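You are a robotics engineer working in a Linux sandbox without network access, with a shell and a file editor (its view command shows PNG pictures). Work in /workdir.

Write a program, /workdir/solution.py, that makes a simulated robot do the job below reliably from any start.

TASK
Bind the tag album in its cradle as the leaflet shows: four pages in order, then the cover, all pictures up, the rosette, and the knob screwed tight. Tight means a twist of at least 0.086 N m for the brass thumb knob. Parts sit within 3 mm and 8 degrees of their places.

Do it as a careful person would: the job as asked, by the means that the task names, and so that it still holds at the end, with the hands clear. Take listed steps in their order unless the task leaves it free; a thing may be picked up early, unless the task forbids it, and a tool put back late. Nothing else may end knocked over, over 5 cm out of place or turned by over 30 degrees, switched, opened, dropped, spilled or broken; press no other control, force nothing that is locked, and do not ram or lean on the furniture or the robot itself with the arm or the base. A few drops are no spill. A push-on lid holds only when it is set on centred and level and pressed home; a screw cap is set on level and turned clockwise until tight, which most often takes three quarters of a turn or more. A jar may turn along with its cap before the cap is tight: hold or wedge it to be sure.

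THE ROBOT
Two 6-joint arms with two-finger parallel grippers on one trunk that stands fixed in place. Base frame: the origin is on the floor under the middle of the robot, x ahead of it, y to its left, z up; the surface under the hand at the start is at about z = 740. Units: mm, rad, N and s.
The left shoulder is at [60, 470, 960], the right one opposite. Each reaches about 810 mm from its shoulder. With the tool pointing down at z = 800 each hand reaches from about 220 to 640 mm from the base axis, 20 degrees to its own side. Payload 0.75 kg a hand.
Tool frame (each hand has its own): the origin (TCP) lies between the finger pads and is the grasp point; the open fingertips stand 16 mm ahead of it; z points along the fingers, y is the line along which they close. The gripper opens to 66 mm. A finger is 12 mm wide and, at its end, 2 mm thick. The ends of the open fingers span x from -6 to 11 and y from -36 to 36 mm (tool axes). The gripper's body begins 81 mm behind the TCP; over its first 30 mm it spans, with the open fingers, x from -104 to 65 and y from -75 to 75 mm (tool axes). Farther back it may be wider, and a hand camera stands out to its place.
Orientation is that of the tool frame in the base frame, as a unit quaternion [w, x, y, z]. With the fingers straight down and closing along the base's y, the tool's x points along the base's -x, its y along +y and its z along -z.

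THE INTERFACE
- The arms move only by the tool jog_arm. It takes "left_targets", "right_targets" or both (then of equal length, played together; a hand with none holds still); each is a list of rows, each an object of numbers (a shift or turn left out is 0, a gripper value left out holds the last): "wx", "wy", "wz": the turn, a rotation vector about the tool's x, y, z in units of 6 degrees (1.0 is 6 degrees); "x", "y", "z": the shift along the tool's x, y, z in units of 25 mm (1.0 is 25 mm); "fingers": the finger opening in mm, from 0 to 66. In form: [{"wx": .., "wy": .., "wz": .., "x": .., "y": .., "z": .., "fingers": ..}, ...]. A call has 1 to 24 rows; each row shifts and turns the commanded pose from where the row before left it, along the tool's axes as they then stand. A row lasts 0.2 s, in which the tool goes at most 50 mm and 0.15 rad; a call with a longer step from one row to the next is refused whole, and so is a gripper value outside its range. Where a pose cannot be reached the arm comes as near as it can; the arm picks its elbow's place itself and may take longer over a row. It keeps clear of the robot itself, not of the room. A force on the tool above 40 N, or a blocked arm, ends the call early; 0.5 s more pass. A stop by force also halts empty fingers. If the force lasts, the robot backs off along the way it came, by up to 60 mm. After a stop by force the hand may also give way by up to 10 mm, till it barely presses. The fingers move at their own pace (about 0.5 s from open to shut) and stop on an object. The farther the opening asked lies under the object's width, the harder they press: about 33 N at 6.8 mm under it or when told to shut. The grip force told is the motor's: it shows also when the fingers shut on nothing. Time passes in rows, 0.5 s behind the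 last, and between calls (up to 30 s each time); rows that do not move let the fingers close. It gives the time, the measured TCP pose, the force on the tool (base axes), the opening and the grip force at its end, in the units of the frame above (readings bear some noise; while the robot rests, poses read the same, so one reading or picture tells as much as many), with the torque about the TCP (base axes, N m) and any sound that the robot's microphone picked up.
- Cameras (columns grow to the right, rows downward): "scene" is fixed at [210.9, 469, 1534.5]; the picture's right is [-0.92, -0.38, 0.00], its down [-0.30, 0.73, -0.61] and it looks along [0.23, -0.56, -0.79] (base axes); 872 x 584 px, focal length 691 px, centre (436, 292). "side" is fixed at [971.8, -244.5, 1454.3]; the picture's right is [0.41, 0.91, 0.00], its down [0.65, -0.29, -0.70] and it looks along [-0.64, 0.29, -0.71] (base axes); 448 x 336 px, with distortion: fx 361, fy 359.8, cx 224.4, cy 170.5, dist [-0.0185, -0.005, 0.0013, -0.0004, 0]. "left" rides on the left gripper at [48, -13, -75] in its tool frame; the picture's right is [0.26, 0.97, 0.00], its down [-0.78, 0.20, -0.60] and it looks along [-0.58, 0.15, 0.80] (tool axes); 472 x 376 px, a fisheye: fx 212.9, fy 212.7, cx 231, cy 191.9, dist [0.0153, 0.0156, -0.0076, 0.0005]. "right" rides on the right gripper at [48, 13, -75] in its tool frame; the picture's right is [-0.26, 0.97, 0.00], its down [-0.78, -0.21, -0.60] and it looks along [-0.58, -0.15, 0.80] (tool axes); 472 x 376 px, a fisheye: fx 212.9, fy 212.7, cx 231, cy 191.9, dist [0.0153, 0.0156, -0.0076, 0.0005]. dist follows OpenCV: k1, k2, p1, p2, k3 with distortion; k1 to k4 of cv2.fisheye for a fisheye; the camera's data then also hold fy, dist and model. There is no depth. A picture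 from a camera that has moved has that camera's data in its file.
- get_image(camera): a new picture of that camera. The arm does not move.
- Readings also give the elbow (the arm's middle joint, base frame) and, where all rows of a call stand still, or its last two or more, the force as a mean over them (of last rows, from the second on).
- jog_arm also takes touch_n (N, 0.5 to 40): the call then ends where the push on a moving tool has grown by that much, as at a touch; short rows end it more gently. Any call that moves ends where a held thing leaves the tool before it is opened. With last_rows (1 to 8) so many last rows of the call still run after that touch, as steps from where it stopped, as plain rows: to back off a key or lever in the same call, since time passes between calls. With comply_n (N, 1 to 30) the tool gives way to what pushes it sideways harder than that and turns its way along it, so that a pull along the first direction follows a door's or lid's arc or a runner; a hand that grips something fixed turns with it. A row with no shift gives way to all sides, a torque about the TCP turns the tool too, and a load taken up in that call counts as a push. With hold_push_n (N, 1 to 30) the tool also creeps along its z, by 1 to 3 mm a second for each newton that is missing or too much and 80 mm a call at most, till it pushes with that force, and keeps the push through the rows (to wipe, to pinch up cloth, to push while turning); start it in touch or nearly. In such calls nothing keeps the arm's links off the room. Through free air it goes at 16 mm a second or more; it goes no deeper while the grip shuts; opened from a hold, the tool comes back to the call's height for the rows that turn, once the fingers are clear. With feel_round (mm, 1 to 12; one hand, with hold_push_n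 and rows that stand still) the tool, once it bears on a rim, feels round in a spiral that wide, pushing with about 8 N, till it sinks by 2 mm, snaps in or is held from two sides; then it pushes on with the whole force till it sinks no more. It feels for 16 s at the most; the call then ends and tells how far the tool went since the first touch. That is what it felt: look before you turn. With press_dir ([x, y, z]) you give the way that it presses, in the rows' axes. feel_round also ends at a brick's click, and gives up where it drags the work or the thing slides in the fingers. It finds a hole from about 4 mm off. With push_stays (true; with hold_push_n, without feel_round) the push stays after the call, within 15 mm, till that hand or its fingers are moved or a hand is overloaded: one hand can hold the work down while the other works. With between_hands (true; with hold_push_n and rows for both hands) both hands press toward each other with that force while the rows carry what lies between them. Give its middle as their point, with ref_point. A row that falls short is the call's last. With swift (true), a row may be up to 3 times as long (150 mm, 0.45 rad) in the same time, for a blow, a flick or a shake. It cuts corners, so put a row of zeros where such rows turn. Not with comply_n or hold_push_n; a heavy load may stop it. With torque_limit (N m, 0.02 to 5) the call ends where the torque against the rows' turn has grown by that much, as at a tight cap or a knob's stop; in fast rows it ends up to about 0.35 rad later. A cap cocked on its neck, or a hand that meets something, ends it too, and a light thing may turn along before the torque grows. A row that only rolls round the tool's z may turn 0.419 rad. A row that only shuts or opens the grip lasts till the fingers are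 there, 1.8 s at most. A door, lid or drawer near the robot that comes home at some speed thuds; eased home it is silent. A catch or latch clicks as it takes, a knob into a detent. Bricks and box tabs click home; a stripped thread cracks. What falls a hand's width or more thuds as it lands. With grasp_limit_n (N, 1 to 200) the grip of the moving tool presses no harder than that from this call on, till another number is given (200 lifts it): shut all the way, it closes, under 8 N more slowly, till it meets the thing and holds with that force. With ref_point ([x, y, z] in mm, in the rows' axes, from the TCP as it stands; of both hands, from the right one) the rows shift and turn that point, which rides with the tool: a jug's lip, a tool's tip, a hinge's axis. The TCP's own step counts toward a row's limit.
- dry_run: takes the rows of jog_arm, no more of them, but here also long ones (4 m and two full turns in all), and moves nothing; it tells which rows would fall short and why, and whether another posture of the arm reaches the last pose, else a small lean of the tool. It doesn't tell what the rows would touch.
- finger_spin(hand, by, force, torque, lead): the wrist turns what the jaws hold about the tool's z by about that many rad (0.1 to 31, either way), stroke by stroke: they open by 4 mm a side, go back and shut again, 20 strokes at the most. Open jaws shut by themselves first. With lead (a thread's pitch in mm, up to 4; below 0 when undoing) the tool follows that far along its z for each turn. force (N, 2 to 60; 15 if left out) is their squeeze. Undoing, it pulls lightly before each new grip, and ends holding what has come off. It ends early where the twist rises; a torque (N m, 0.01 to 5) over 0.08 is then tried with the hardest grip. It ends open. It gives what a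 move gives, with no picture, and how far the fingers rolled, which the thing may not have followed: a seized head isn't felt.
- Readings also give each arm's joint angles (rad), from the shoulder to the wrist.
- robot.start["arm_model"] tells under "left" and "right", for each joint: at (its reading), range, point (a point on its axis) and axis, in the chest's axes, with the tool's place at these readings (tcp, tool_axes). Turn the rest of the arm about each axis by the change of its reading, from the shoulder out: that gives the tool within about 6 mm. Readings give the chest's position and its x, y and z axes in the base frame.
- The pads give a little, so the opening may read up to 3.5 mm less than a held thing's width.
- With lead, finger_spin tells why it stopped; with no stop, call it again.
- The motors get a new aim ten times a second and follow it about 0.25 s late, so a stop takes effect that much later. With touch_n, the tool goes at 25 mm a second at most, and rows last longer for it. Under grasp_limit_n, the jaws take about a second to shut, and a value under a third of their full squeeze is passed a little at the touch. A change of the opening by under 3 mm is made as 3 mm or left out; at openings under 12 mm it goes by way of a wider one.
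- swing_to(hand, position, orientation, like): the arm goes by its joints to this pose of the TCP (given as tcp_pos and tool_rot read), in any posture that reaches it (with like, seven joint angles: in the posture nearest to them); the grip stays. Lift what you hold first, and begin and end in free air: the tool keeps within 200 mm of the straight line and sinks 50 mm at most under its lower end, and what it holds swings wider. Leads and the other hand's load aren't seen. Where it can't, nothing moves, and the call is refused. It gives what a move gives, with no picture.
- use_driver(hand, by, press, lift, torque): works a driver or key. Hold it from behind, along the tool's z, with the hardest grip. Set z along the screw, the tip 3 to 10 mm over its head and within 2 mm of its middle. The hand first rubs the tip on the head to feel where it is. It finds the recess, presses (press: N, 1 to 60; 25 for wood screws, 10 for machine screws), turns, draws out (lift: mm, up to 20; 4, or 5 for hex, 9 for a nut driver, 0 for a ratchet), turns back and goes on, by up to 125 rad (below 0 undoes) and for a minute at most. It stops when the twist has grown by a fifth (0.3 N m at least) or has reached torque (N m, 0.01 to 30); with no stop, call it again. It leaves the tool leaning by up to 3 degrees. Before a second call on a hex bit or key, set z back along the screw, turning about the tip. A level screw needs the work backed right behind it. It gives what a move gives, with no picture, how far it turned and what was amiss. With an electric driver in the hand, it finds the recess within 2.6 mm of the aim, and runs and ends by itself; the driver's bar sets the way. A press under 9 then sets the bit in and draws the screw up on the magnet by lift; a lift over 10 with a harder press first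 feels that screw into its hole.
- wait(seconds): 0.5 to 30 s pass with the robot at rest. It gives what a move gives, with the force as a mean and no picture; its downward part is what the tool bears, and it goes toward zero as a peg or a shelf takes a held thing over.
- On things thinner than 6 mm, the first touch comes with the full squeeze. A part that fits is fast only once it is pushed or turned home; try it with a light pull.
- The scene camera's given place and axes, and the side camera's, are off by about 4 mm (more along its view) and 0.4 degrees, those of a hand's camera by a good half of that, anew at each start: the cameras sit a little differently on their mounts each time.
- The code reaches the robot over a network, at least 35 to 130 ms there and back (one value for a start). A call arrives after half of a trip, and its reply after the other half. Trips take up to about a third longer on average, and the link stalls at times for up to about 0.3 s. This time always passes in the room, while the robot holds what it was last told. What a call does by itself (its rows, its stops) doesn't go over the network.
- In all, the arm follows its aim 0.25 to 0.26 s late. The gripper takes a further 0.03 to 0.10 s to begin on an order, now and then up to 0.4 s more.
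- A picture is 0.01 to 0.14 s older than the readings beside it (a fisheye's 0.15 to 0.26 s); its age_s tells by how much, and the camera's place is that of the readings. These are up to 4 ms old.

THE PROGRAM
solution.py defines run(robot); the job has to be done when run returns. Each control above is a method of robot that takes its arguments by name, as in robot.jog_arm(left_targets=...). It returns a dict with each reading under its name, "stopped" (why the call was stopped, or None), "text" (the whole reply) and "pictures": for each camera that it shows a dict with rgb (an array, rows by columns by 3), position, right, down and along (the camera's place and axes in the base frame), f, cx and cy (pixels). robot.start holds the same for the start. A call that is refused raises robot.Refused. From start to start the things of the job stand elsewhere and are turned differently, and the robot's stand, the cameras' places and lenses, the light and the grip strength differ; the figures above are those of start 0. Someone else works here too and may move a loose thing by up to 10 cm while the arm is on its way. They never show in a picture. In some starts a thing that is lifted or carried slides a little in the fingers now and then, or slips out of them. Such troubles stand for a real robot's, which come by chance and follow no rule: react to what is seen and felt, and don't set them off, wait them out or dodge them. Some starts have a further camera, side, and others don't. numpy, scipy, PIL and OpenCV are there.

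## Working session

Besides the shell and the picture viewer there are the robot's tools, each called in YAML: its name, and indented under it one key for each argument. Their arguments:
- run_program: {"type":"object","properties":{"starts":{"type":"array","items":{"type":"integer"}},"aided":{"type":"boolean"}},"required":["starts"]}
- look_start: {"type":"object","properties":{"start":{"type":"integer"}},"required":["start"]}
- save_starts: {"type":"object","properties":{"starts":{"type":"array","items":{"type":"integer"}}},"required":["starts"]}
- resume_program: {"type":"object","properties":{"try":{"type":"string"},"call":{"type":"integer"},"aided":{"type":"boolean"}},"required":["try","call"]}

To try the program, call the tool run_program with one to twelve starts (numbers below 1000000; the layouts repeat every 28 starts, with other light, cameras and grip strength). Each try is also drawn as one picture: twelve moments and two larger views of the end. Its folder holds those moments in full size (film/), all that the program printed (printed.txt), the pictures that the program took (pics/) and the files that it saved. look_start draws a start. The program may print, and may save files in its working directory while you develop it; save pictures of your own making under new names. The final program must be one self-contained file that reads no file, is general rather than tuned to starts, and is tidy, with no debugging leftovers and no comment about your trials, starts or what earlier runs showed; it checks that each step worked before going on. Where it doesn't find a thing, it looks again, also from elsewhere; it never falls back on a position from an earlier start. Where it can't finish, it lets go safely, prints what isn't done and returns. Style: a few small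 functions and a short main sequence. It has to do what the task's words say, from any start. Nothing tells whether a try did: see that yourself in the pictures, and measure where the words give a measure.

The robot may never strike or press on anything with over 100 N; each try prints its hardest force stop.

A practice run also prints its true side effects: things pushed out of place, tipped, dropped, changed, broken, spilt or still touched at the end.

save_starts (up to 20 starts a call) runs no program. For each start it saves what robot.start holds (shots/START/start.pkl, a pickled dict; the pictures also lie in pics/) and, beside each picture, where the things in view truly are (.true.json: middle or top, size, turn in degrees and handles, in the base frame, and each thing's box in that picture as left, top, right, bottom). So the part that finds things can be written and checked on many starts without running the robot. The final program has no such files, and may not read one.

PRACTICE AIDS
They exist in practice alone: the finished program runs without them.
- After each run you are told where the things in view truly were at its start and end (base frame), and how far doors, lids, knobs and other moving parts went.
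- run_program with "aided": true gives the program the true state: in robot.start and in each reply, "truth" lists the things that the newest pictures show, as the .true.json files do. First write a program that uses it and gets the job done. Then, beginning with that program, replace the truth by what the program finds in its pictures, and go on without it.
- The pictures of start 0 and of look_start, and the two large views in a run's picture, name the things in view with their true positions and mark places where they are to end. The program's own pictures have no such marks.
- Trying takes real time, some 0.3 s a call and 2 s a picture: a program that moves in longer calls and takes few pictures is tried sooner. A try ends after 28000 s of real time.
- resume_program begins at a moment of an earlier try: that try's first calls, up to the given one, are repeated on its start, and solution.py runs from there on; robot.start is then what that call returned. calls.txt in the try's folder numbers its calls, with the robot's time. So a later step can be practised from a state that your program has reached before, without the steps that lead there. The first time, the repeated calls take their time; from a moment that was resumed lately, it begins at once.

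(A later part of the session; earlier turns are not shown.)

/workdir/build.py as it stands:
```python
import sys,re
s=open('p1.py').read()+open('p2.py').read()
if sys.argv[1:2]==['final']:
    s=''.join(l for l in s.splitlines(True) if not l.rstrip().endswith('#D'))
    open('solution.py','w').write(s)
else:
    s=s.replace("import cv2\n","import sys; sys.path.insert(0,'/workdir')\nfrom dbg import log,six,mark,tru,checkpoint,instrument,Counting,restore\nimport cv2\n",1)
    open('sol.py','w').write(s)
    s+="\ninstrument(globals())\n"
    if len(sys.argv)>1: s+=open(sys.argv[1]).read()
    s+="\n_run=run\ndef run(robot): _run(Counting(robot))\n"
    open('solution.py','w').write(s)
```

```bash
cd /workdir; ls; wc -l p1.py p2.py dbg.py build.py; cat p1.py
```

```text
__pycache__
build.py
core.py
dbg.py
dev.py
exp1.py
lib.py
load.py
m1.py
ms.py
p1.py
p2.py
pics
runs
shots
sol.py
solution.py
start0
t1.py
t10.py
t11.py
t12.py
t13.py
t14.py
t15.py
t16.py
t17.py
t18.py
t19.py
t2.py
t20.py
t3.py
t4.py
t5.py
t6.py
t7.py
t8.py
t9.py
v
vis.py
  405 p1.py
  488 p2.py
   52 dbg.py
   12 build.py
  957 total
"""Binds the tag album in its cradle: four pages, the cover, the rosette, and the knob screwed tight."""
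from dataclasses import dataclass

import cv2
import numpy as np
from numpy.linalg import inv, norm
from scipy.optimize import least_squares
from scipy.spatial.transform import Rotation


class Trouble(Exception):
    """A step did not work out."""


# ---------------------------------------------------------------- geometry (mm, rad; poses are 4 x 4)

def rot(vector):
    return cv2.Rodrigues(np.asarray(vector, float))[0]


def rotvec(matrix):
    return Rotation.from_matrix(matrix).as_rotvec()


def frame(shift=(0, 0, 0), turn=(0, 0, 0)):
    """A pose from a shift and a rotation vector or matrix."""
    pose = np.eye(4)
    pose[:3, :3] = rot(turn) if np.ndim(turn) == 1 else Rotation.from_matrix(turn).as_matrix()
    pose[:3, 3] = shift
    return pose


def spin(angle):
    return frame(turn=(0, 0, angle))


def raised(pose, height):
    return frame((0, 0, height)) @ pose


def apply(pose, points):
    return np.asarray(points, float) @ pose[:3, :3].T + pose[:3, 3]


def gap(start, end):
    """Shift and turn from one pose to another, in the outer frame."""
    return np.r_[end[:3, 3] - start[:3, 3], rotvec(end[:3, :3] @ start[:3, :3].T)]


def line(start, end, step, turn=0.11):
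    """Poses along the straight way from start to end."""
    move = gap(start, end)
    count = int(max(norm(move[:3]) / step, norm(move[3:]) / turn)) + 1
    return [frame(start[:3, 3] + move[:3] * k, rot(move[3:] * k) @ start[:3, :3])
            for k in np.arange(1, count + 1) / count]


def hand_at(point, heading, tilt=0, at=(0, 0, 0)):
    """Fingers down, the camera's side towards heading and lifted by tilt (degrees), tool point at on point."""
    turn = rot((0, 0, np.radians(heading))) @ rot((np.pi, 0, 0)) @ rot((0, np.radians(tilt), 0))
    return frame(point, turn) @ frame(-np.asarray(at, float))


def contour(corners, step=3.0):
    """An outline: points along a polyline, and the way it runs at each."""
    points, ways = [], []
    for a, b in zip(np.array(corners[:-1], float), np.array(corners[1:], float)):
        count = max(2, int(norm(b - a) / step))
        points += [a + (b - a) * (k + 0.5) / count for k in range(count)]
        ways += [(b - a) / norm(b - a)] * count
    return np.array(points), np.array(ways)


def arc(radius, centre=(0, 0, 0), degrees=range(0, 360, 12)):
    angles = np.radians(degrees)
    outward = np.c_[np.cos(angles), np.sin(angles), 0 * angles]
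    return centre + radius * outward, np.cross((0, 0, 1), outward)


# ---------------------------------------------------------------- the kit
# A part's frame lies in the middle of its top face, y towards a tag's hole. The board's frame lies
# on the mat under the middle of the cradle, y towards the post.

MAT_Z = 748.0
HOLE = np.array([0, 44.0, 0])
BACK_TOP, THREAD_TOP, POST_TOP = 15.0, 35.0, 41.0
TAG = np.array([(27, -57.5), (27, 45.5), (15, 57.5), (-15, 57.5), (-27, 45.5), (-27, -57.5)])
TAG_RIM = contour([(*corner, 0) for corner in [*TAG, TAG[0]]])
TAG_OUTLINES = [TAG_RIM, arc(8.25, HOLE)]
PETALS = tuple(map(np.vstack, zip(*(arc(3.7, apply(spin(np.radians(a)), (8.9, 0, 0)), range(a - 54, a + 55, 18))
                                    for a in range(0, 360, 45)))))

# Colours as warmth, purpleness and lightness, each relative to the mat's.
MAT, PURPLE, ROSE, LABEL = (0, 0, 0), (0.08, 0.1, -0.05), (0.5, 0.17, 0.4), (0.25, 0, 0.6)
EYELET = (0.58, 0, 0.1)


@dataclass(eq=False)
class Part:
    name: str
    colour: tuple
    middle: tuple
    width: float
    thickness: float
    outlines: list

    @property
    def is_tag(self):
        return self.outlines[0] is TAG_RIM

    @property
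    def mouth(self):
        """The lower end of the part's hole."""
        return HOLE * self.is_tag - (0, 0, self.thickness)


def page(name, colour, middle=None):
    return Part(name, colour, middle or colour, 54, 2.5, TAG_OUTLINES)


BACK = Part("back cover", PURPLE, PURPLE, 54, 3, [TAG_RIM])
COVER = Part("front cover", PURPLE, ROSE, 54, 2.8, TAG_OUTLINES)
ROSETTE = Part("rosette", (0.19, 0.01, 0.35), MAT, 25, 2, [PETALS, arc(2.65, degrees=range(0, 360, 30))])
KNOB = Part("knob", (0.95, -0.21, 0), MAT, 18.2, 11, [arc(9.1), arc(2.65, degrees=range(0, 360, 24))])
PARTS = [page("pink page", (0.33, 0.16, 0.36)), page("green page", (0.14, -0.05, 0.58)),
         page("blue page", (-0.09, 0.01, 0.49)), page("yellow page", (0.62, -0.13, 0.43), LABEL),
         COVER, ROSETTE, KNOB]


# ---------------------------------------------------------------- pictures

def camera_pose(picture):
    return frame(picture["position"], np.array([picture["right"], picture["down"], picture["along"]]).T)


def sample(image, pixels):
    return cv2.remap(image, np.float32(pixels), None, cv2.INTER_LINEAR)


class View:
    """A picture and the pose of its camera in the base frame."""

    def __init__(self, picture, pose=None, hidden=()):
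        self.lens, self.rgb = picture, picture["rgb"].astype(np.float32)
        self.pose = camera_pose(picture) if pose is None else pose
        self.smooth = cv2.GaussianBlur(self.rgb, (0, 0), 0.6)
        self.clear = np.pad(np.ones(np.subtract(self.rgb.shape[:2], 8), np.float32), 4)
        for points in hidden:
            corners = [np.int32(self.pixels(np.eye(4), points))]
            cv2.fillPoly(self.clear, corners, 0)
            cv2.polylines(self.clear, corners, True, 0, 7)
        self.mat = np.zeros(3)
        tones, clear = self.tones(frame((0, 0, MAT_Z)), (280, 620, -400, 340), 4, 0.5)
        bluish = (clear > 0.9) & (tones[..., 0] < 0.04) & (abs(tones[..., 1] + 0.03) < 0.07) & (tones[..., 2] > 4.1)
        self.mat = np.median(tones[bluish], 0) if bluish.any() else np.array([-0.14, -0.03, 4.85])

    def pixels(self, pose, points):
        """Where points, given in the frame pose, lie in the picture."""
        x, y, z = np.moveaxis(apply(inv(self.pose) @ pose, points), -1, 0)
        lens, k = self.lens, self.lens.get("dist")
        if lens.get("model") == "fisheye":
            radius = np.hypot(x, y) + 1e-9
            angle = np.arctan2(radius, z)
            scale = angle * np.polyval([*k[::-1], 1], angle ** 2) / radius
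            u, v = x * scale, y * scale
        else:
            u, v = x / z, y / z
            if k is not None:
                square = np.minimum(u * u + v * v, 1.5)
                scale = np.polyval([k[4], k[1], k[0], 1], square) + 2 * k[2] * v + 2 * k[3] * u
                u, v = u * scale + k[3] * square, v * scale + k[2] * square
        return np.stack([lens["f"] * u + lens["cx"], lens.get("fy", lens["f"]) * v + lens["cy"]], -1)

    def flatten(self, images, pose, box, size):
        """Images as seen square onto the xy plane of pose, over box (x0, x1, y0, y1), size mm a pixel."""
        x, y = np.meshgrid(np.arange(*box[:2], size), np.arange(*box[2:], size))
        grid = self.pixels(pose, np.stack([x, y, 0 * x], -1))
        return [sample(image, grid) for image in images]

    def tones(self, pose, box, size, blur):
        """Flattened maps of warmth, purpleness and lightness, and of what is in clear view."""
        rgb, clear = self.flatten([self.smooth, self.clear], pose, box, size)
        red, green, blue = cv2.split(np.log(cv2.GaussianBlur(rgb, (0, 0), blur) + 12))
        return np.dstack([red - blue, (red + blue) / 2 - green, (red + green + blue) / 3]) - self.mat, clear

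    def shows(self, pose, points):
        return sample(self.clear, self.pixels(pose, points)[None])[0] > 0.9

    def eye(self, pose):
        return apply(inv(pose), self.pose[:3, 3])


def likeness(tones, colour):
    """From 0 to 1: how much more the tones look like this colour than like the mat, a cover or anything else."""
    def odds(mean):
        spread = 0.22 * np.abs(mean) * (1, 1, 0) + (0.045, 0.025, 0.32)
        return np.exp(-0.5 * (((tones - mean) / spread) ** 2).sum(-1))

    return odds(colour) / (0.03 + sum(map(odds, {colour, MAT, PURPLE})))


def template(part, angle, size):
    """Weights for where a part's own colour, that of its middle (or surroundings) and its eyelet should show."""
    half = (70 if part.is_tag else 22) // size
    v, u = np.mgrid[-half:half + 1, -half:half + 1] * size
    x, y = u * np.cos(angle) + v * np.sin(angle), v * np.cos(angle) - u * np.sin(angle)
    if part.is_tag:
        out = np.max([abs(x) - 27, abs(y) - 57.5, (abs(x) + y - 72.5) / 2 ** 0.5], 0)
        eyelet, middle = np.hypot(x, y - HOLE[1]), np.hypot(x, y + 10) < 10
        inner = (out < 0) & (eyelet > 9) & ((part.middle == part.colour) | (abs(x) > 17) | (abs(y + 10) > 36))
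        masks = inner, (out > 0) & (out < 7), middle, (eyelet > 3.5) & (eyelet < 7.5)
    else:
        out = np.hypot(x, y) - part.width / 2
        ring = (out > 1) & (out < 8)
        masks = (out < -1) & (np.hypot(x, y) > 3.5), ring, ring, 0 * ring
    inner, ring, middle, eyelet = (mask / max(mask.sum(), 1) for mask in masks)
    return np.float32(np.dstack([(0.65 if part.is_tag else 0.75) * (inner - ring), 0.25 * middle, 0.1 * eyelet]))


def spot(view, part, guess, reach, turn=180):
    """Seeks a part by colour and shape in the plane of guess, within reach (x, y) and turn degrees of it.

    Gives a score up to 1 and the rough pose.
    """
    size, margin = (2, 70) if part.is_tag else (1, 22)
    (dx, dy), turn = np.broadcast_to(reach, 2), turn * part.is_tag
    tones, clear = view.tones(guess, (-dx - margin, dx + margin + 1, -dy - margin, dy + margin + 1), size, 0.8)
    colours = part.colour, part.middle, PURPLE if part is BACK else EYELET
    maps = np.float32(np.dstack([likeness(tones, colour) * clear + 0.3 * (1 - clear) for colour in colours]))
    found = []
    for angle in np.radians(np.arange(-turn, turn + 1, 3 if turn < 45 else 6)):
        _, score, _, (i, j) = cv2.minMaxLoc(cv2.matchTemplate(maps, template(part, angle, size), cv2.TM_CCORR))
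        found.append((score, i * size - dx, j * size - dy, angle))
    score, x, y, angle = max(found)
    return score, guess @ frame((x, y, 0), (0, 0, angle))


def find_edges(view, pose, outline, reach, by_hue=True):
    """Points of an outline, the pixels where its edge is seen near them, and the edge's normals there.

    With by_hue the edge is sought in the blend of colours that best tells inside from outside all along
    the outline, else in the plain contrast at each point.
    """
    points, ways = outline
    at = view.pixels(pose, points)
    along = view.pixels(pose, points + 0.1 * ways) - at
    along /= norm(along, axis=1, keepdims=True)
    across = along[:, ::-1] * (-1, 1)
    steps = np.arange(-reach - 1.5, reach + 1.6, 0.5)
    probes = at[:, None] + steps[:, None] * across[:, None]
    colours = np.mean([sample(view.smooth, probes + k * along[:, None]) for k in (-1, 0, 1)], 0) + 30
    inside, outside = colours[:, 0], colours[:, -1]
    near, far = np.log(inside), np.log(outside)
    if by_hue:
        contrast = np.median(near, 0) - far
        blend = contrast @ inv(np.cov(near.T) + np.cov(far.T) + 0.002 * np.eye(3))
    else:
        contrast, blend = near - far, near - far
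    blend /= np.maximum((blend * contrast).sum(1), 0.12 * norm(blend, axis=1))[:, None] + 1e-9
    profile = np.einsum("psc,pc->ps", colours, 2 * blend / (inside + outside))
    fall, steps = profile[:, :-4] - profile[:, 4:], steps[2:-2]
    peaks = (fall[:, 1:-1] >= fall[:, :-2]) & (fall[:, 1:-1] >= fall[:, 2:]) & (fall[:, 1:-1] > 0.25)
    best = np.argmax(peaks * (fall * np.exp(-0.5 * (steps / reach) ** 2))[:, 1:-1], 1) + 1
    a, b, c = (fall[np.arange(len(best)), best + k] for k in (-1, 0, 1))
    offset = steps[best] + 0.25 * (a - c) / np.minimum(a - 2 * b + c, -1e-9)
    seen = at + offset[:, None] * across
    good = peaks.any(1) & view.shows(pose, points) & (sample(view.clear, seen[None])[0] > 0.9)
    return points[good], seen[good], across[good]


def solve_pose(view, pose, points, seen, normals, prior, spread, slack):
    """The pose near prior that puts points on the pixels seen, as measured along normals; and the misses."""
    def misses(trial):
        return ((view.pixels(trial, points) - seen) * normals).sum(1)

    sigma = np.repeat(spread, 6 // len(spread)).astype(float)
    for _ in range(3):
        miss, off = misses(pose), inv(prior) @ pose
        slope = np.stack([(misses(pose @ frame(d[:3], d[3:])) - miss) / 1e-4 for d in np.eye(6) * 1e-4], 1)
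        weighted = slope.T / (1 + (miss / slack) ** 2) ** 2
        step = np.linalg.solve(weighted @ slope + np.diag(sigma ** -2),
                               -weighted @ miss - np.r_[off[:3, 3], rotvec(off[:3, :3])] / sigma ** 2)
        pose = pose @ frame(step[:3], step[3:])
    return pose, misses(pose)


def fit_outlines(view, prior, outlines, spread, reach, by_hue=False):
    """Fits a thing's outlines to the picture. Gives the share of them that lies on an edge, and its pose."""
    pose = prior
    for width in (*np.geomspace(reach, 3.5, 3), 3, 3, 2, 2):
        edges = zip(*(find_edges(view, pose, outline, width, by_hue or width > 3) for outline in outlines))
        pose, miss = solve_pose(view, pose, *map(np.vstack, edges), prior, spread, max(0.6, width - 2))
    shown = view.shows(pose, np.vstack([points for points, _ in outlines]))
    return (abs(miss) < 0.8).sum() / max(shown.sum(), len(shown) / 2), pose


def measure(view, part, guess, reach=15, turn=18):
    """The exact pose of a part that is expected at guess. A small part is taken to lie in the guessed plane."""
    def fit(prior, tilt, width):
        spread = (10, tilt) if part.is_tag else (5, 5, 0.1, 0.01, 0.01, 0.001 if part is KNOB else 0.2)
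        return fit_outlines(view, prior, part.outlines, spread, width, part.colour is PURPLE)

    fits = [fit(guess, 0.1, 6)]
    if fits[0][0] < 0.9:
        if part.is_tag:
            starts = [frame((0, 0, z), (pitch, 0, 0)) for z, pitch in ((0, 0), (-13, 0), (13, 0), (0, -0.25), (0, 0.25))]
        else:
            starts = [spin(angle) for angle in (0, -0.26, 0.26)]
        for start in starts:
            _, rough = spot(view, part, guess @ start, reach, turn)
            fits.append(fit(fit(rough, 0.01, 8)[1], 0.1, 4))
    share, pose = max(fits, key=lambda found: found[0])
    score, _ = spot(view, part, pose, 2, 0)
    log(f'    measure {part.name} v{getattr(view, "n", 0)} first {fits[0][0]:.2f} best {share:.2f} colour {score:.2f}', six(pose, guess)); mark(view, pose, part)  #D
    if share < 0.45 or score < 0.35:
        raise Trouble(f"the {part.name} is not where it was expected")
    return pose


def crossing(sightings):
    """The point nearest to lines of sight, each given by an eye and a point."""
    ways = [(point - eye) / norm(point - eye) for eye, point in sightings]
    across = [np.eye(3) - np.outer(way, way) for way in ways]
    return np.linalg.solve(sum(across), sum(a @ eye for a, (eye, _) in zip(across, sightings)))


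def finger_outlines(opening, length):
    """The fingers' edges in the tool frame, as the hand's camera sees them, from their tips back by length."""
    outlines = []
    for side in (1, -1):
        front, back = np.array([(8.1, side * opening / 2, 16), (-1.3, side * opening / 2, 16)])
        corners = [front + length * np.array([0.21, side * 0.46, -1]), front,
                   back, back + length * np.array([-0.33, side * 0.1, -1])]
        outlines.append(contour(corners[::side], 1.2))
    return outlines


class Grain:
    """A map of the mat's grain, by which a hand's camera finds the board even where a part hides the post."""
    BOX, SIZE, TILE = (-180, 120, -220, 220), 0.6, 36

    def __init__(self, view, board):
        tones, clear = view.tones(board, self.BOX, self.SIZE, 1.5)
        grey, = view.flatten([view.rgb.mean(2)], board, self.BOX, self.SIZE)
        mat = (clear > 0.9) & (abs(tones - (0, 0, -0.45)) < (0.13, 0.04, 0.8)).all(-1)
        self.mat = cv2.erode(np.float32(mat), np.ones((9, 9)))
        fine, broad = (cv2.GaussianBlur(grey * self.mat, (0, 0), blur)
                       / (cv2.GaussianBlur(self.mat, (0, 0), blur) + 1e-6) for blur in (1, 3.5))
        self.image = np.clip((fine - broad) / (broad + 10), -0.1, 0.1) * self.mat

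    def match(self, other, reach):
        """Points of another map, and the points of this one that show the same grain."""
        size, rows = self.TILE, []
        shared = cv2.blur(self.mat * other.mat, (size, size))[size // 2:, size // 2:]
        for y in range(reach, self.image.shape[0] - size - reach, 24):
            for x in range(reach, self.image.shape[1] - size - reach, 24):
                if shared[y, x] < 0.7:
                    continue
                scores = cv2.matchTemplate(self.image[y - reach:y + size + reach, x - reach:x + size + reach],
                                           other.image[y:y + size, x:x + size], cv2.TM_CCOEFF_NORMED)
                _, score, _, (i, j) = cv2.minMaxLoc(scores)
                if score > 0.45 and 0 < min(i, j) and max(i, j) < 2 * reach:
                    a, b, c = np.array([scores[j, i - 1:i + 2], scores[j - 1:j + 2, i]]).T
                    shift = np.array([i, j]) - reach + 0.5 * (a - c) / np.minimum(a - 2 * b + c, -1e-9)
                    rows.append([(x, y), shift + (x, y)])
        if len(rows) < 10:
            raise Trouble("the mat's grain is not in view")
        places = (np.array(rows) + (size - 1) / 2) * self.SIZE + self.BOX[::2]
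        return np.pad(places, ((0, 0), (0, 0), (0, 1))).swapaxes(0, 1)

    def locate(self, view, guess):
        """The board's pose as view shows it. What is new in the view is added to the map."""
        board = guess
        for reach, slacks in ((28, (20, 8, 3, 1)), (4, (1, 0.5))):
            theirs, points = self.match(Grain(view, board), reach)
            pairs = np.tile(points, (2, 1)), np.tile(view.pixels(board, theirs), (2, 1))
            normals = np.repeat(np.eye(2), len(points), 0)
            for slack in slacks:
                board, miss = solve_pose(view, board, *pairs, normals, guess, (20, 0.2), slack)
        log(f'    grain v{getattr(view, "n", 0)} tiles {len(points)} miss {np.median(abs(miss)):.2f}', six(board, guess))  #D
        if np.median(abs(miss)) > 0.5:
            raise Trouble("the mat's grain does not match")
        other = Grain(view, board)
        self.image, self.mat = np.where(self.mat > 0, self.image, other.image), np.maximum(self.mat, other.mat)
        return board


def level_board(view, board, other_view, other_board, top):
    """Refines the board's pose in view: its tilt by the grain's parallax, the rest by the rim of the top tag."""
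    for _ in range(2):
        other_board = Grain(view, board).locate(other_view, other_board)
        theirs, points = Grain(view, board).match(Grain(other_view, other_board), 4)
        seen = other_view.pixels(other_board, theirs)
        rim, rim_seen, normals = find_edges(view, board, (TAG_RIM[0] + (0, 0, top), TAG_RIM[1]), 3)

        def misses(x):
            change = frame(x[:3], x[3:6] / 100)
            eye, rays = view.eye(board @ change), apply(inv(change), points)
            ground = eye + (rays - eye) * (eye[2] / (eye[2] - rays[:, 2:]))
            parallax = other_view.pixels(other_board @ frame(x[6:9], x[9:] / 100), ground) - seen
            return np.r_[3 * parallax.ravel(), ((view.pixels(board @ change, rim) - rim_seen) * normals).sum(1)]

        x = least_squares(misses, np.zeros(12), loss="cauchy", f_scale=0.5).x
        board, other_board = board @ frame(x[:3], x[3:6] / 100), other_board @ frame(x[6:9], x[9:] / 100)
    return board
```

```bash
cd /workdir; cat p2.py
```

```text
# ---------------------------------------------------------------- arms

JOINTS = [0, 1, 3, 4, 5, 6]
FRICTION = np.array([2.3, 16, 5, 3, 4.5, 3]) / 1000
PINCH, TIP = (3, 0, 11), (-1.3, 0, 16)


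class Arm:
    """One arm. Its poses are those of the links: the motors' readings plus offsets that its camera has shown."""

    def __init__(self, robot, side):
        self.robot, self.side, self.sign = robot, side, 1 if side == "left" else -1
        self.heading = -90 * self.sign
        model, chest = robot.start["arm_model"][side], np.array(robot.start["chest position"])
        self.zero, self.limits, points, axes = (np.array(model[key], float)[JOINTS]
                                                for key in ("at", "range", "point", "axis"))
        self.points, self.axes = points + chest, axes / norm(axes, axis=1, keepdims=True)
        self.tool = frame(model["tcp"] + chest, np.array(model["tool_axes"]).T)
        self.offset, self.droop, self.way = np.zeros((3, 6))
        self.board = self.grain = self.source = None
        self.read(robot.start)
        self.command = self.pose
        view = View(robot.start["pictures"][side])
        share, tool = fit_outlines(view, self.pose, finger_outlines(self.opening, 22), (3, 0.001), 14, True)
        log(side, 'mount', share, six(tool, self.pose))  #D
        self.mount = inv(tool if share > 0.5 else self.pose) @ view.pose

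    def forward(self, joints):
        """The tool's pose and the Jacobian."""
        pose, points, axes = np.eye(4), [], []
        for point, axis, angle in zip(self.points, self.axes, joints - self.zero):
            points.append(apply(pose, point))
            axes.append(pose[:3, :3] @ axis)
            turn = rot(axis * angle)
            pose = pose @ np.block([[turn, (point - turn @ point)[:, None]], [np.eye(4)[3]]])
        pose = pose @ self.tool
        return pose, np.vstack([np.cross(axes, pose[:3, 3] - np.array(points)).T, np.array(axes).T])

    def inverse(self, goal, joints):
        weight = np.repeat([1, 200], 3)
        for _ in range(40):
            pose, slope = self.forward(joints)
            miss, slope = gap(pose, goal) * weight, slope * weight[:, None]
            if norm(miss) < 0.01:
                return joints
            step = np.linalg.solve(slope.T @ slope + 4 * np.eye(6), slope.T @ miss)
            joints = np.clip(joints + step * min(1, 0.3 / abs(step).max()), *(self.limits.T + self.offset))
        raise Trouble(f"the {self.side} arm cannot reach there")

    def reaches(self, *goals):
        """Whether the hand can go through these poses without stretching the elbow out."""
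        pose, joints = self.pose, self.motors + self.offset
        try:
            for goal in goals:
                for pose in line(pose, goal, 100, 0.5):
                    joints = self.inverse(pose, joints)
                if joints[2] < 0.45:
                    return False
        except Trouble:
            return False
        return True

    def read(self, reply):
        """Takes in a reply; the joint and pose readings are merged, as both are noisy."""
        self.opening = reply[self.side + "_gripper_width"]
        joints = np.array(reply[self.side + "_joint angles"])[JOINTS]
        turn = Rotation.from_quat(np.roll(reply[self.side + "_tool_rot"], -1)).as_rotvec()
        pose, slope = self.forward(joints)
        weight = 1 / np.repeat([0.12, 0.001], 3)
        slope, miss = slope * weight[:, None], gap(pose, frame(reply[self.side + "_tcp_pos"], turn)) * weight
        self.motors = joints + np.linalg.solve(slope.T @ slope + np.eye(6) / 0.0006 ** 2, slope.T @ miss)
        self.reply = reply  #D

    @property
    def pose(self):
        return self.forward(self.motors + self.offset)[0]

    def jog(self, poses, fingers=None, **options):
        """Sends commanded poses as rows. Gives True if a torque limit among the options ended them."""
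        steps, last = [], self.command
        for pose in poses:
            for part in line(last, pose, 48, 0.145):
                steps.append(inv(last) @ part)
                last = part
        rows = [dict(zip(("x", "y", "z", "wx", "wy", "wz"),
                         np.r_[step[:3, 3] / 25, np.degrees(rotvec(step[:3, :3])) / 6].tolist())) for step in steps]
        if fingers is not None:
            rows[0]["fingers"] = float(fingers)
        for first in range(0, len(rows), 24):
            try:
                reply = self.robot.jog_arm(**{self.side + "_targets": rows[first:first + 24]}, **options)
            except self.robot.Refused as refusal:
                raise Trouble(refusal) from refusal
            self.read(reply)
            if reply["stopped"]:
                self.command = self.forward(self.motors)[0]
                if "torque grew" in reply["stopped"]:
                    return True
                raise Trouble(reply["stopped"])
            self.command = np.linalg.multi_dot([self.command, *steps[first:first + 24]])
        return False

    def move(self, *goals, step=30, fingers=None, soft=False):
        """Moves along straight lines, aiming each joint beyond its goal by its friction and droop.

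        The droop is learnt from each miss; in a soft move, which may end on something, not from a miss in height.
        """
        pose, joints, aims = self.pose, self.motors + self.offset, []
        begin = joints
        for goal in goals:
            for pose in line(pose, goal, step):
                before, joints = joints, self.inverse(pose, joints)
                self.way = np.where(abs(joints - before) > 0.0005, np.sign(joints - before), self.way)
                aims.append(joints - self.offset + self.droop + self.way * FRICTION)
        self.jog([self.forward(aim)[0] for aim in aims + aims[-1:]], fingers)
        if soft:
            joints = self.inverse(raised(pose, gap(pose, self.pose)[2]), joints)
        self.droop += (0.9 if norm(joints - begin) > 0.1 else 0.6) * (joints - self.offset - self.motors)

    def travel(self, goal, fingers=None):
        """Goes to goal by a way that is clear of everything on the board."""
        ends = [raised(pose, max(0, MAT_Z + 72 - pose[2, 3])) for pose in (self.pose, goal)]
        self.move(*ends, goal, fingers=fingers)

    def sink(self, goal, step):
        """Lowers the hand onto goal, step by step, until it is there or bears on something."""
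        aim = left = gap(goal, self.pose)[2]
        trace = []  #D
        while left > 1 and left - aim < 6:
            aim -= min(step, left)
            self.move(raised(goal, aim), step=4, soft=True)
            left = gap(goal, self.pose)[2]
            trace.append(gap(goal, self.pose)[:3])  #D
        log('    sink', *trace, 'aim', aim)  #D

    def at_ease(self):
        """The commanded pose under which the hand stays where it is and presses on nothing."""
        return self.forward(self.motors + self.droop + 0.25 * self.way * FRICTION)[0]

    def shut(self, force):
        self.jog([self.command] * 7, 0, grasp_limit_n=force)

    def let_go(self, opening):
        """Opens the fingers and lifts them clear."""
        self.jog([self.at_ease()] * 4, opening)
        self.source = None
        self.move(raised(self.pose, 40), step=12)

    def park(self):
        goal = hand_at((330, 390 * self.sign, MAT_Z + 250), 1.25 * self.heading, 10)
        if norm(gap(self.pose, goal)[:3]) > 40:
            self.travel(goal, 66)

    def look(self):
        self.jog([self.command])
        picture = self.robot.get_image(camera=self.side)["pictures"][self.side]
        fingers = [apply(self.pose, points) for points, _ in finger_outlines(self.opening, 80)]
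        return View(picture, self.pose @ self.mount, fingers)

    def look_at_board(self):
        view = self.look()
        self.board = self.grain.locate(view, self.board)
        return view

    def learn_offsets(self, seen, true):
        """Corrects the joints' offsets so that a thing seen at one pose comes to lie at its true pose."""
        self.offset = self.inverse(true @ inv(seen) @ self.pose, self.motors + self.offset) - self.motors


# ---------------------------------------------------------------- the steps

WORK_PLACE = frame((435, 30, MAT_Z))
TILT, SLIDE_TILT = 20, 35


def seat_of(part):
    """The pose of a part in the bound album, in the board's frame."""
    below = PARTS[:PARTS.index(part) + 1] if part in PARTS else []
    return frame(HOLE * (not part.is_tag) + (0, 0, BACK_TOP + sum(each.thickness for each in below)))


def find(robot, arms, part, board, first=0):
    """The rough pose of a part on or by the board: from the fixed cameras, else from the hands' above it."""
    sources = [(camera, None) for camera in ("scene", "side") if camera in robot.start["pictures"]]
    sources += [(arm, y) for y in (40, 170) for arm in arms]
    reach, turn = ((120, 160), 18) if part is BACK else ((180, 340), 180)
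    found = []
    for source, y in sources[first:] + sources[:first]:
        if y is None:
            view = View(robot.get_image(camera=source)["pictures"][source])
        else:
            source.travel(hand_at((board[0, 3] - 50, board[1, 3] + y * source.sign, MAT_Z + 190),
                                  source.heading, 30), 66)
            view = source.look()
            source.park()
        found.append(spot(view, part, board @ frame((0 if part is BACK else -50, 0, 12)), reach, turn))
        log('  find', part.name, getattr(source, 'side', source), found[-1][0], six(found[-1][1], board))  #D
        if found[-1][0] > 0.6:
            break
    score, pose = max(found, key=lambda each: each[0])
    if score < 0.42:
        raise Trouble(f"the {part.name} is nowhere to be seen")
    return pose


def calibrate(arm, board, tilt):
    """Teaches an arm its joints' offsets and the mat's grain from two looks at the back cover."""
    def look_from(point, reach):
        arm.travel(board @ hand_at(point, arm.heading, tilt), 66)
        view = arm.look()
        _, rough = spot(view, BACK, board @ seat_of(BACK), reach, 15)
        return view, measure(view, BACK, rough) @ inv(seat_of(BACK))

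    far_view, far_board = look_from((0, 22 * arm.sign, 105), 55)
    arm.learn_offsets(far_board, board)
    view, seen = look_from((0, 0, 65), 20)
    seen = level_board(view, seen, far_view, far_board, BACK_TOP)
    arm.learn_offsets(seen, board)
    arm.board, arm.grain = board, Grain(view, seen)
    log(arm.side, 'offsets', arm.offset * 1000, 'last', six(seen, board))  #D


def slide_board(arm, goal):
    """Slides the board to goal, holding what lies in the cradle by its long edges and pressing it down."""
    hold = hand_at((0, -5, BACK_TOP - 1.5), arm.heading, SLIDE_TILT, PINCH)
    arm.travel(raised(arm.board @ hold, 50), 66)
    arm.look_at_board()
    arm.move(raised(arm.board @ hold, 20), step=12)
    arm.look_at_board()
    arm.sink(arm.board @ hold, 10)
    arm.shut(20)
    try:
        if abs(arm.opening - BACK.width) > 4:
            raise Trouble("the fingers missed the album")
        for _ in range(9):
            hold = inv(arm.board) @ arm.pose
            arm.move(raised(line(arm.board, goal, 45)[0] @ hold, -7), step=5, soft=True)
            arm.board = arm.pose @ inv(hold)
            arm.look_at_board()
            log('  slid', six(arm.board, goal), 'hand', six(inv(arm.board) @ arm.pose, hold), arm.reply[arm.side + '_force'], arm.opening); tru(arm.robot, 'board', 'back')  #D
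            if norm(gap(arm.board, goal)[:2]) < 1.5:
                break
    finally:
        arm.let_go(66)


def grasps(arm, part, pose, view):
    """Ways to take a part lying at pose, best first, as pairs of the part's pose and the hand's."""
    turns = [0] if part.is_tag else [0, 45, -45, 90, -90] if part is ROSETTE else [0, 30, -30, 60, -60, 90, -90]
    options = []
    for tilt in (TILT, 5):
        for turn in turns:
            turned = pose @ spin(np.radians(turn))
            grasp = hand_at((0, 0, -min(part.thickness / 2, 2.5)), arm.heading, tilt, PINCH)
            crowding = 0
            for side in (-1, 1) if not part.is_tag else ():
                finger = turned @ frame((side * (part.width / 2 + 11), 0, 0))
                crowding += 1 - likeness(view.tones(finger, (-6, 7, -8, 9), 1, 1)[0] * (1, 1, 0.3), MAT).mean()
            options.append((max(crowding, 0.3) + abs(turn) / 900 + (tilt != TILT) * 0.15, turned, grasp))
    log('    crowding', np.array([o[0] * 10 for o in options]))  #D
    return [option[1:] for option in sorted(options, key=lambda option: option[0])]


def sight(arm, part, guess, reach):
    """A look at a small part, with guess in the board's frame: the view, and the line of sight in that frame."""
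    view = arm.look_at_board()
    pose = measure(view, part, spot(view, part, arm.board @ guess, reach)[1])
    return view, inv(arm.board) @ pose, view.eye(arm.board)


def examine(arm, part, rough):
    """Looks at a part from close above. Gives its pose and the last view."""
    def look_from(shift):
        goals = [hand_at(rough[:3, 3] + shift, arm.heading, tilt) for tilt in (TILT, SLIDE_TILT)]
        arm.travel(goals[0] if arm.reaches(goals[0]) else goals[1], 66)

    if part.is_tag:
        look_from((0, 0, 70))
        view = arm.look()
        return measure(view, part, spot(view, part, frame(rough[:3, 3]), 45)[1]), view
    look_from((20, 0, 75))
    _, far, far_eye = sight(arm, part, frame(apply(inv(arm.board), rough[:3, 3])), 40)
    rough = arm.board @ far
    look_from((-15, 0, 50))
    view, near, eye = sight(arm, part, far, 12)
    point = crossing([(far_eye, far[:3, 3]), (eye, near[:3, 3])])
    log('    crossing', point)  #D
    return arm.board @ frame(point, rotvec(near[:3, :3]) * (0, 0, 1)), view


def pick(arm, part, pose, grasp):
    """Takes a part and lifts it. Gives its pose in the hand."""
    opening = min(66, part.width + 16)
    arm.travel(raised(pose @ grasp, 30), opening)
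    arm.move(raised(pose @ grasp, 11), step=10)
    if part.is_tag:
        pose = measure(arm.look(), part, pose)
    else:
        pose = inv(arm.board) @ pose
        pose = measure(arm.look_at_board(), part, arm.board @ pose, 8)
    floor = min(0, apply(inv(arm.board), pose[:3, 3])[2] - part.thickness)
    depth = floor - apply(inv(arm.board) @ pose @ grasp, TIP)[2]
    goal = raised(pose @ grasp, max(0, depth - 2.5))
    arm.sink(goal, 11)
    arm.move(goal, soft=True)
    log('    at', gap(goal, arm.pose)[:3], 'depth', depth)  #D
    arm.shut(18)
    log('    grip', arm.opening, arm.reply[arm.side + '_grip_force'], gap(goal, arm.pose)[:3])  #D
    if abs(arm.opening - part.width) > 4:
        raise Trouble(f"the fingers missed the {part.name}")
    held, arm.source = inv(arm.pose) @ pose, arm.pose
    arm.move(raised(arm.pose, 45), step=15)
    return inv(arm.pose) @ measure(arm.look(), part, arm.pose @ held)


def thread(arm, part, held):
    """Lowers a held part over the post and lets it go just above its seat."""
    def goal(height):
        mouth = frame(HOLE + (0, 0, height), (-0.052 * part.is_tag, 0, 0))
        return arm.board @ mouth @ frame(-part.mouth) @ inv(held)

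    def check():
        nonlocal held
        pose = measure(arm.look_at_board(), part, arm.pose @ held, 8)
        held = inv(arm.pose) @ pose
        log('    mouth', apply(inv(arm.board) @ pose, part.mouth) - HOLE, six(pose, arm.board)[3:])  #D
        return apply(inv(arm.board) @ pose, part.mouth) - HOLE

    arm.travel(goal(POST_TOP + 18))
    for _ in range(4):
        check()
        arm.move(goal(POST_TOP + 9), step=8)
        arm.move(goal(POST_TOP + 5), step=8)
        check()
        arm.sink(goal(THREAD_TOP), 2)
        mouth = check()
        if mouth[2] < POST_TOP - 2.5 and norm(mouth[:2]) < 2:
            break
        arm.move(raised(arm.pose, 16), step=8)
    else:
        raise Trouble(f"the {part.name} does not go over the post")
    if part is not KNOB:
        arm.sink(goal(seat_of(part)[2, 3] - part.thickness + (3.5 if part.is_tag else 5)), 5)
    arm.let_go(part.width + 10)


def press_home(arm, part):
    """Checks that a tag lies flat on the stack; while its hole hangs on the post, it is pressed down beside it."""
    seat = seat_of(part)
    for presses in range(4):
        view = arm.look_at_board()
        off = inv(arm.board @ seat) @ measure(view, part, arm.board @ seat, 6, 6)
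        hole = apply(off, HOLE) - HOLE
        log('  seated', six(off), 'hole', hole); tru(arm.robot, part.name)  #D
        if norm(hole[:2]) > 3 or hole[2] + seat[2, 3] > POST_TOP:
            break
        if off[2, 3] < 1 and (presses or part is not COVER):
            return
        tips = arm.board @ seat @ hand_at((0, 21, 0), arm.heading, TILT, TIP)
        arm.move(raised(tips, 16), fingers=24)
        arm.move(raised(tips, 8), step=8)
        for x, y in (0, 0), (2, 0), (0, 2), (-2, 0), (0, -2):
            arm.move(frame((x, y, -5)) @ tips, step=4, soft=True)
        log('    pressed', gap(tips, arm.pose)[:3], arm.reply[arm.side + '_force'])  #D
        arm.move(raised(arm.pose, 15), step=8)
        arm.move(arm.board @ seat @ hand_at((0, 0, 45), arm.heading, TILT, PINCH), fingers=66)
    raise Trouble(f"the {part.name} does not lie flat on the post")


def on_post(arm, part):
    """Checks that a small part sits on the post. Gives how far above its seat it is."""
    off = inv(arm.board @ seat_of(part)) @ examine(arm, part, arm.board @ raised(seat_of(part), 2))[0]
    log('  on post', six(off)); tru(arm.robot, part.name)  #D
    if norm(off[:2, 3]) > 2.5 or off[2, 3] > 8.5:
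        raise Trouble(f"the {part.name} is not on the post")
    return off[2, 3]


def put_back(arm):
    """Sets down what the hand holds where it came from, or else lets go and lifts the hand clear."""
    if arm.source is not None and arm.opening > 10:
        arm.travel(raised(arm.source, 15))
        arm.sink(arm.source, 5)
    if arm.pose[2, 3] < MAT_Z + 65 or arm.source is not None:
        arm.let_go(min(66, arm.opening + 12))


def add(robot, arms, part, attempt):
    """Finds a part, takes it with an arm that reaches both it and the post, and puts it on the post."""
    rough = find(robot, arms, part, arms[0].board, attempt)
    places = rough[:2, 3], (arms[0].board @ seat_of(part))[:2, 3]
    for arm in sorted(arms, key=lambda arm: max(norm(place - arm.points[0, :2]) for place in places)):
        for other in arms:
            if other is not arm:
                other.park()
        pose, view = examine(arm, part, rough)
        for turned, grasp in grasps(arm, part, pose, view):
            take, give = turned @ grasp, arm.board @ seat_of(part) @ grasp
            if arm.reaches(raised(take, 45), take, raised(give, 45), give):
                thread(arm, part, pick(arm, part, turned, grasp))
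                return press_home(arm, part) if part.is_tag else on_post(arm, part)
    raise Trouble(f"no hand reaches the {part.name}")


def screw(arm):
    """Turns the knob down, stroke by stroke and under a light push, until a fresh grip meets a firm twist."""
    def axis(height):
        return arm.board @ hand_at(HOLE + (0, 0, height), 240, 0, (1.5, 0, 16))

    def arrive():
        arm.travel(axis(54), 30)
        arm.look_at_board()
        for height in (46, 39):
            arm.move(axis(height), step=8)
        arm.sink(axis(33.5), 3)
        arm.jog([arm.at_ease()])
        log('  arrived', gap(axis(0), arm.pose)[:3])  #D

    def stroke(push, speed, torque):
        start = arm.command
        arm.shut(200 if speed < 0.05 else 24)
        if abs(arm.opening - KNOB.width) > 3:
            raise Trouble("the fingers missed the knob")
        arm.jog([raised(start, -push)])
        stopped = arm.jog([raised(start, -push) @ spin(speed * row) for row in range(1, 24)], torque_limit=torque)
        turned = start @ spin(rotvec((inv(start) @ arm.command)[:3, :3])[2])
        log('  stroke', speed, torque, stopped, 'turn', rotvec((inv(start) @ arm.command)[:3, :3])[2], apply(inv(arm.board) @ arm.pose, (0, 0, 16)) - HOLE, arm.opening, arm.reply['left_grip_force']); tru(arm.robot, 'knob', 'rosette', 'back')  #D
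        arm.jog([turned] * 4, 28)
        arm.jog(line(turned, start, 48, 0.14))
        return stopped

    for count in range(30):
        off = gap(axis(34.5), arm.pose)
        if not count or norm(off[:2]) > 2.5 or abs(off[2]) > 3:
            arrive()
        else:
            arm.jog([frame(-0.5 * off[:3]) @ arm.command])
        if stroke(7, 0.13, 0.04):
            stroke(2, 0.008, 0.16)
            if stroke(2, 0.008, 0.105):
                return arm.let_go(30)
    raise Trouble("the knob does not get tight")


def persist(step, arms, tries=5):
    """Does a step, and again after trouble, with the hands emptied and lifted clear."""
    for attempt in range(tries):
        try:
            return step(attempt)
        except Trouble as trouble:
            print("Trouble:", trouble)
            log('TROUBLE', trouble)  #D
            for arm in arms:
                put_back(arm)
            if attempt == tries - 1:
                raise


def run(robot):
    arms = left, right = Arm(robot, "left"), Arm(robot, "right")
    home = find(robot, arms, BACK, frame((490, -40, MAT_Z))) @ frame((0, 0, -12))
    for arm in arms:
        arm.park()
    slider, board = left if home[1, 3] > 10 else right, home
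    if norm(gap(home, WORK_PLACE)[:2]) > 25:
        calibrate(slider, home, SLIDE_TILT)
        far_offset = slider.offset
        slide_board(slider, WORK_PLACE)
        slider.park()
        board = find(robot, arms, BACK, WORK_PLACE) @ frame((0, 0, -12))
    for arm in arms:
        calibrate(arm, board, TILT)
        arm.park()
    for part in PARTS:
        log('=====', part.name, robot.start and left.reply['time_s']); checkpoint(robot, part.name, arms=arms, home=home)  #D
        persist(lambda attempt: add(robot, arms, part, attempt), arms)
    checkpoint(robot, 'screw', arms=arms, home=home)  #D
    right.park()
    screw(left)
    on_post(left, KNOB)
    left.park()
    if board is not home:
        slider.offset = far_offset
        slider.board = WORK_PLACE
        slide_board(slider, home)
        slider.park()
```

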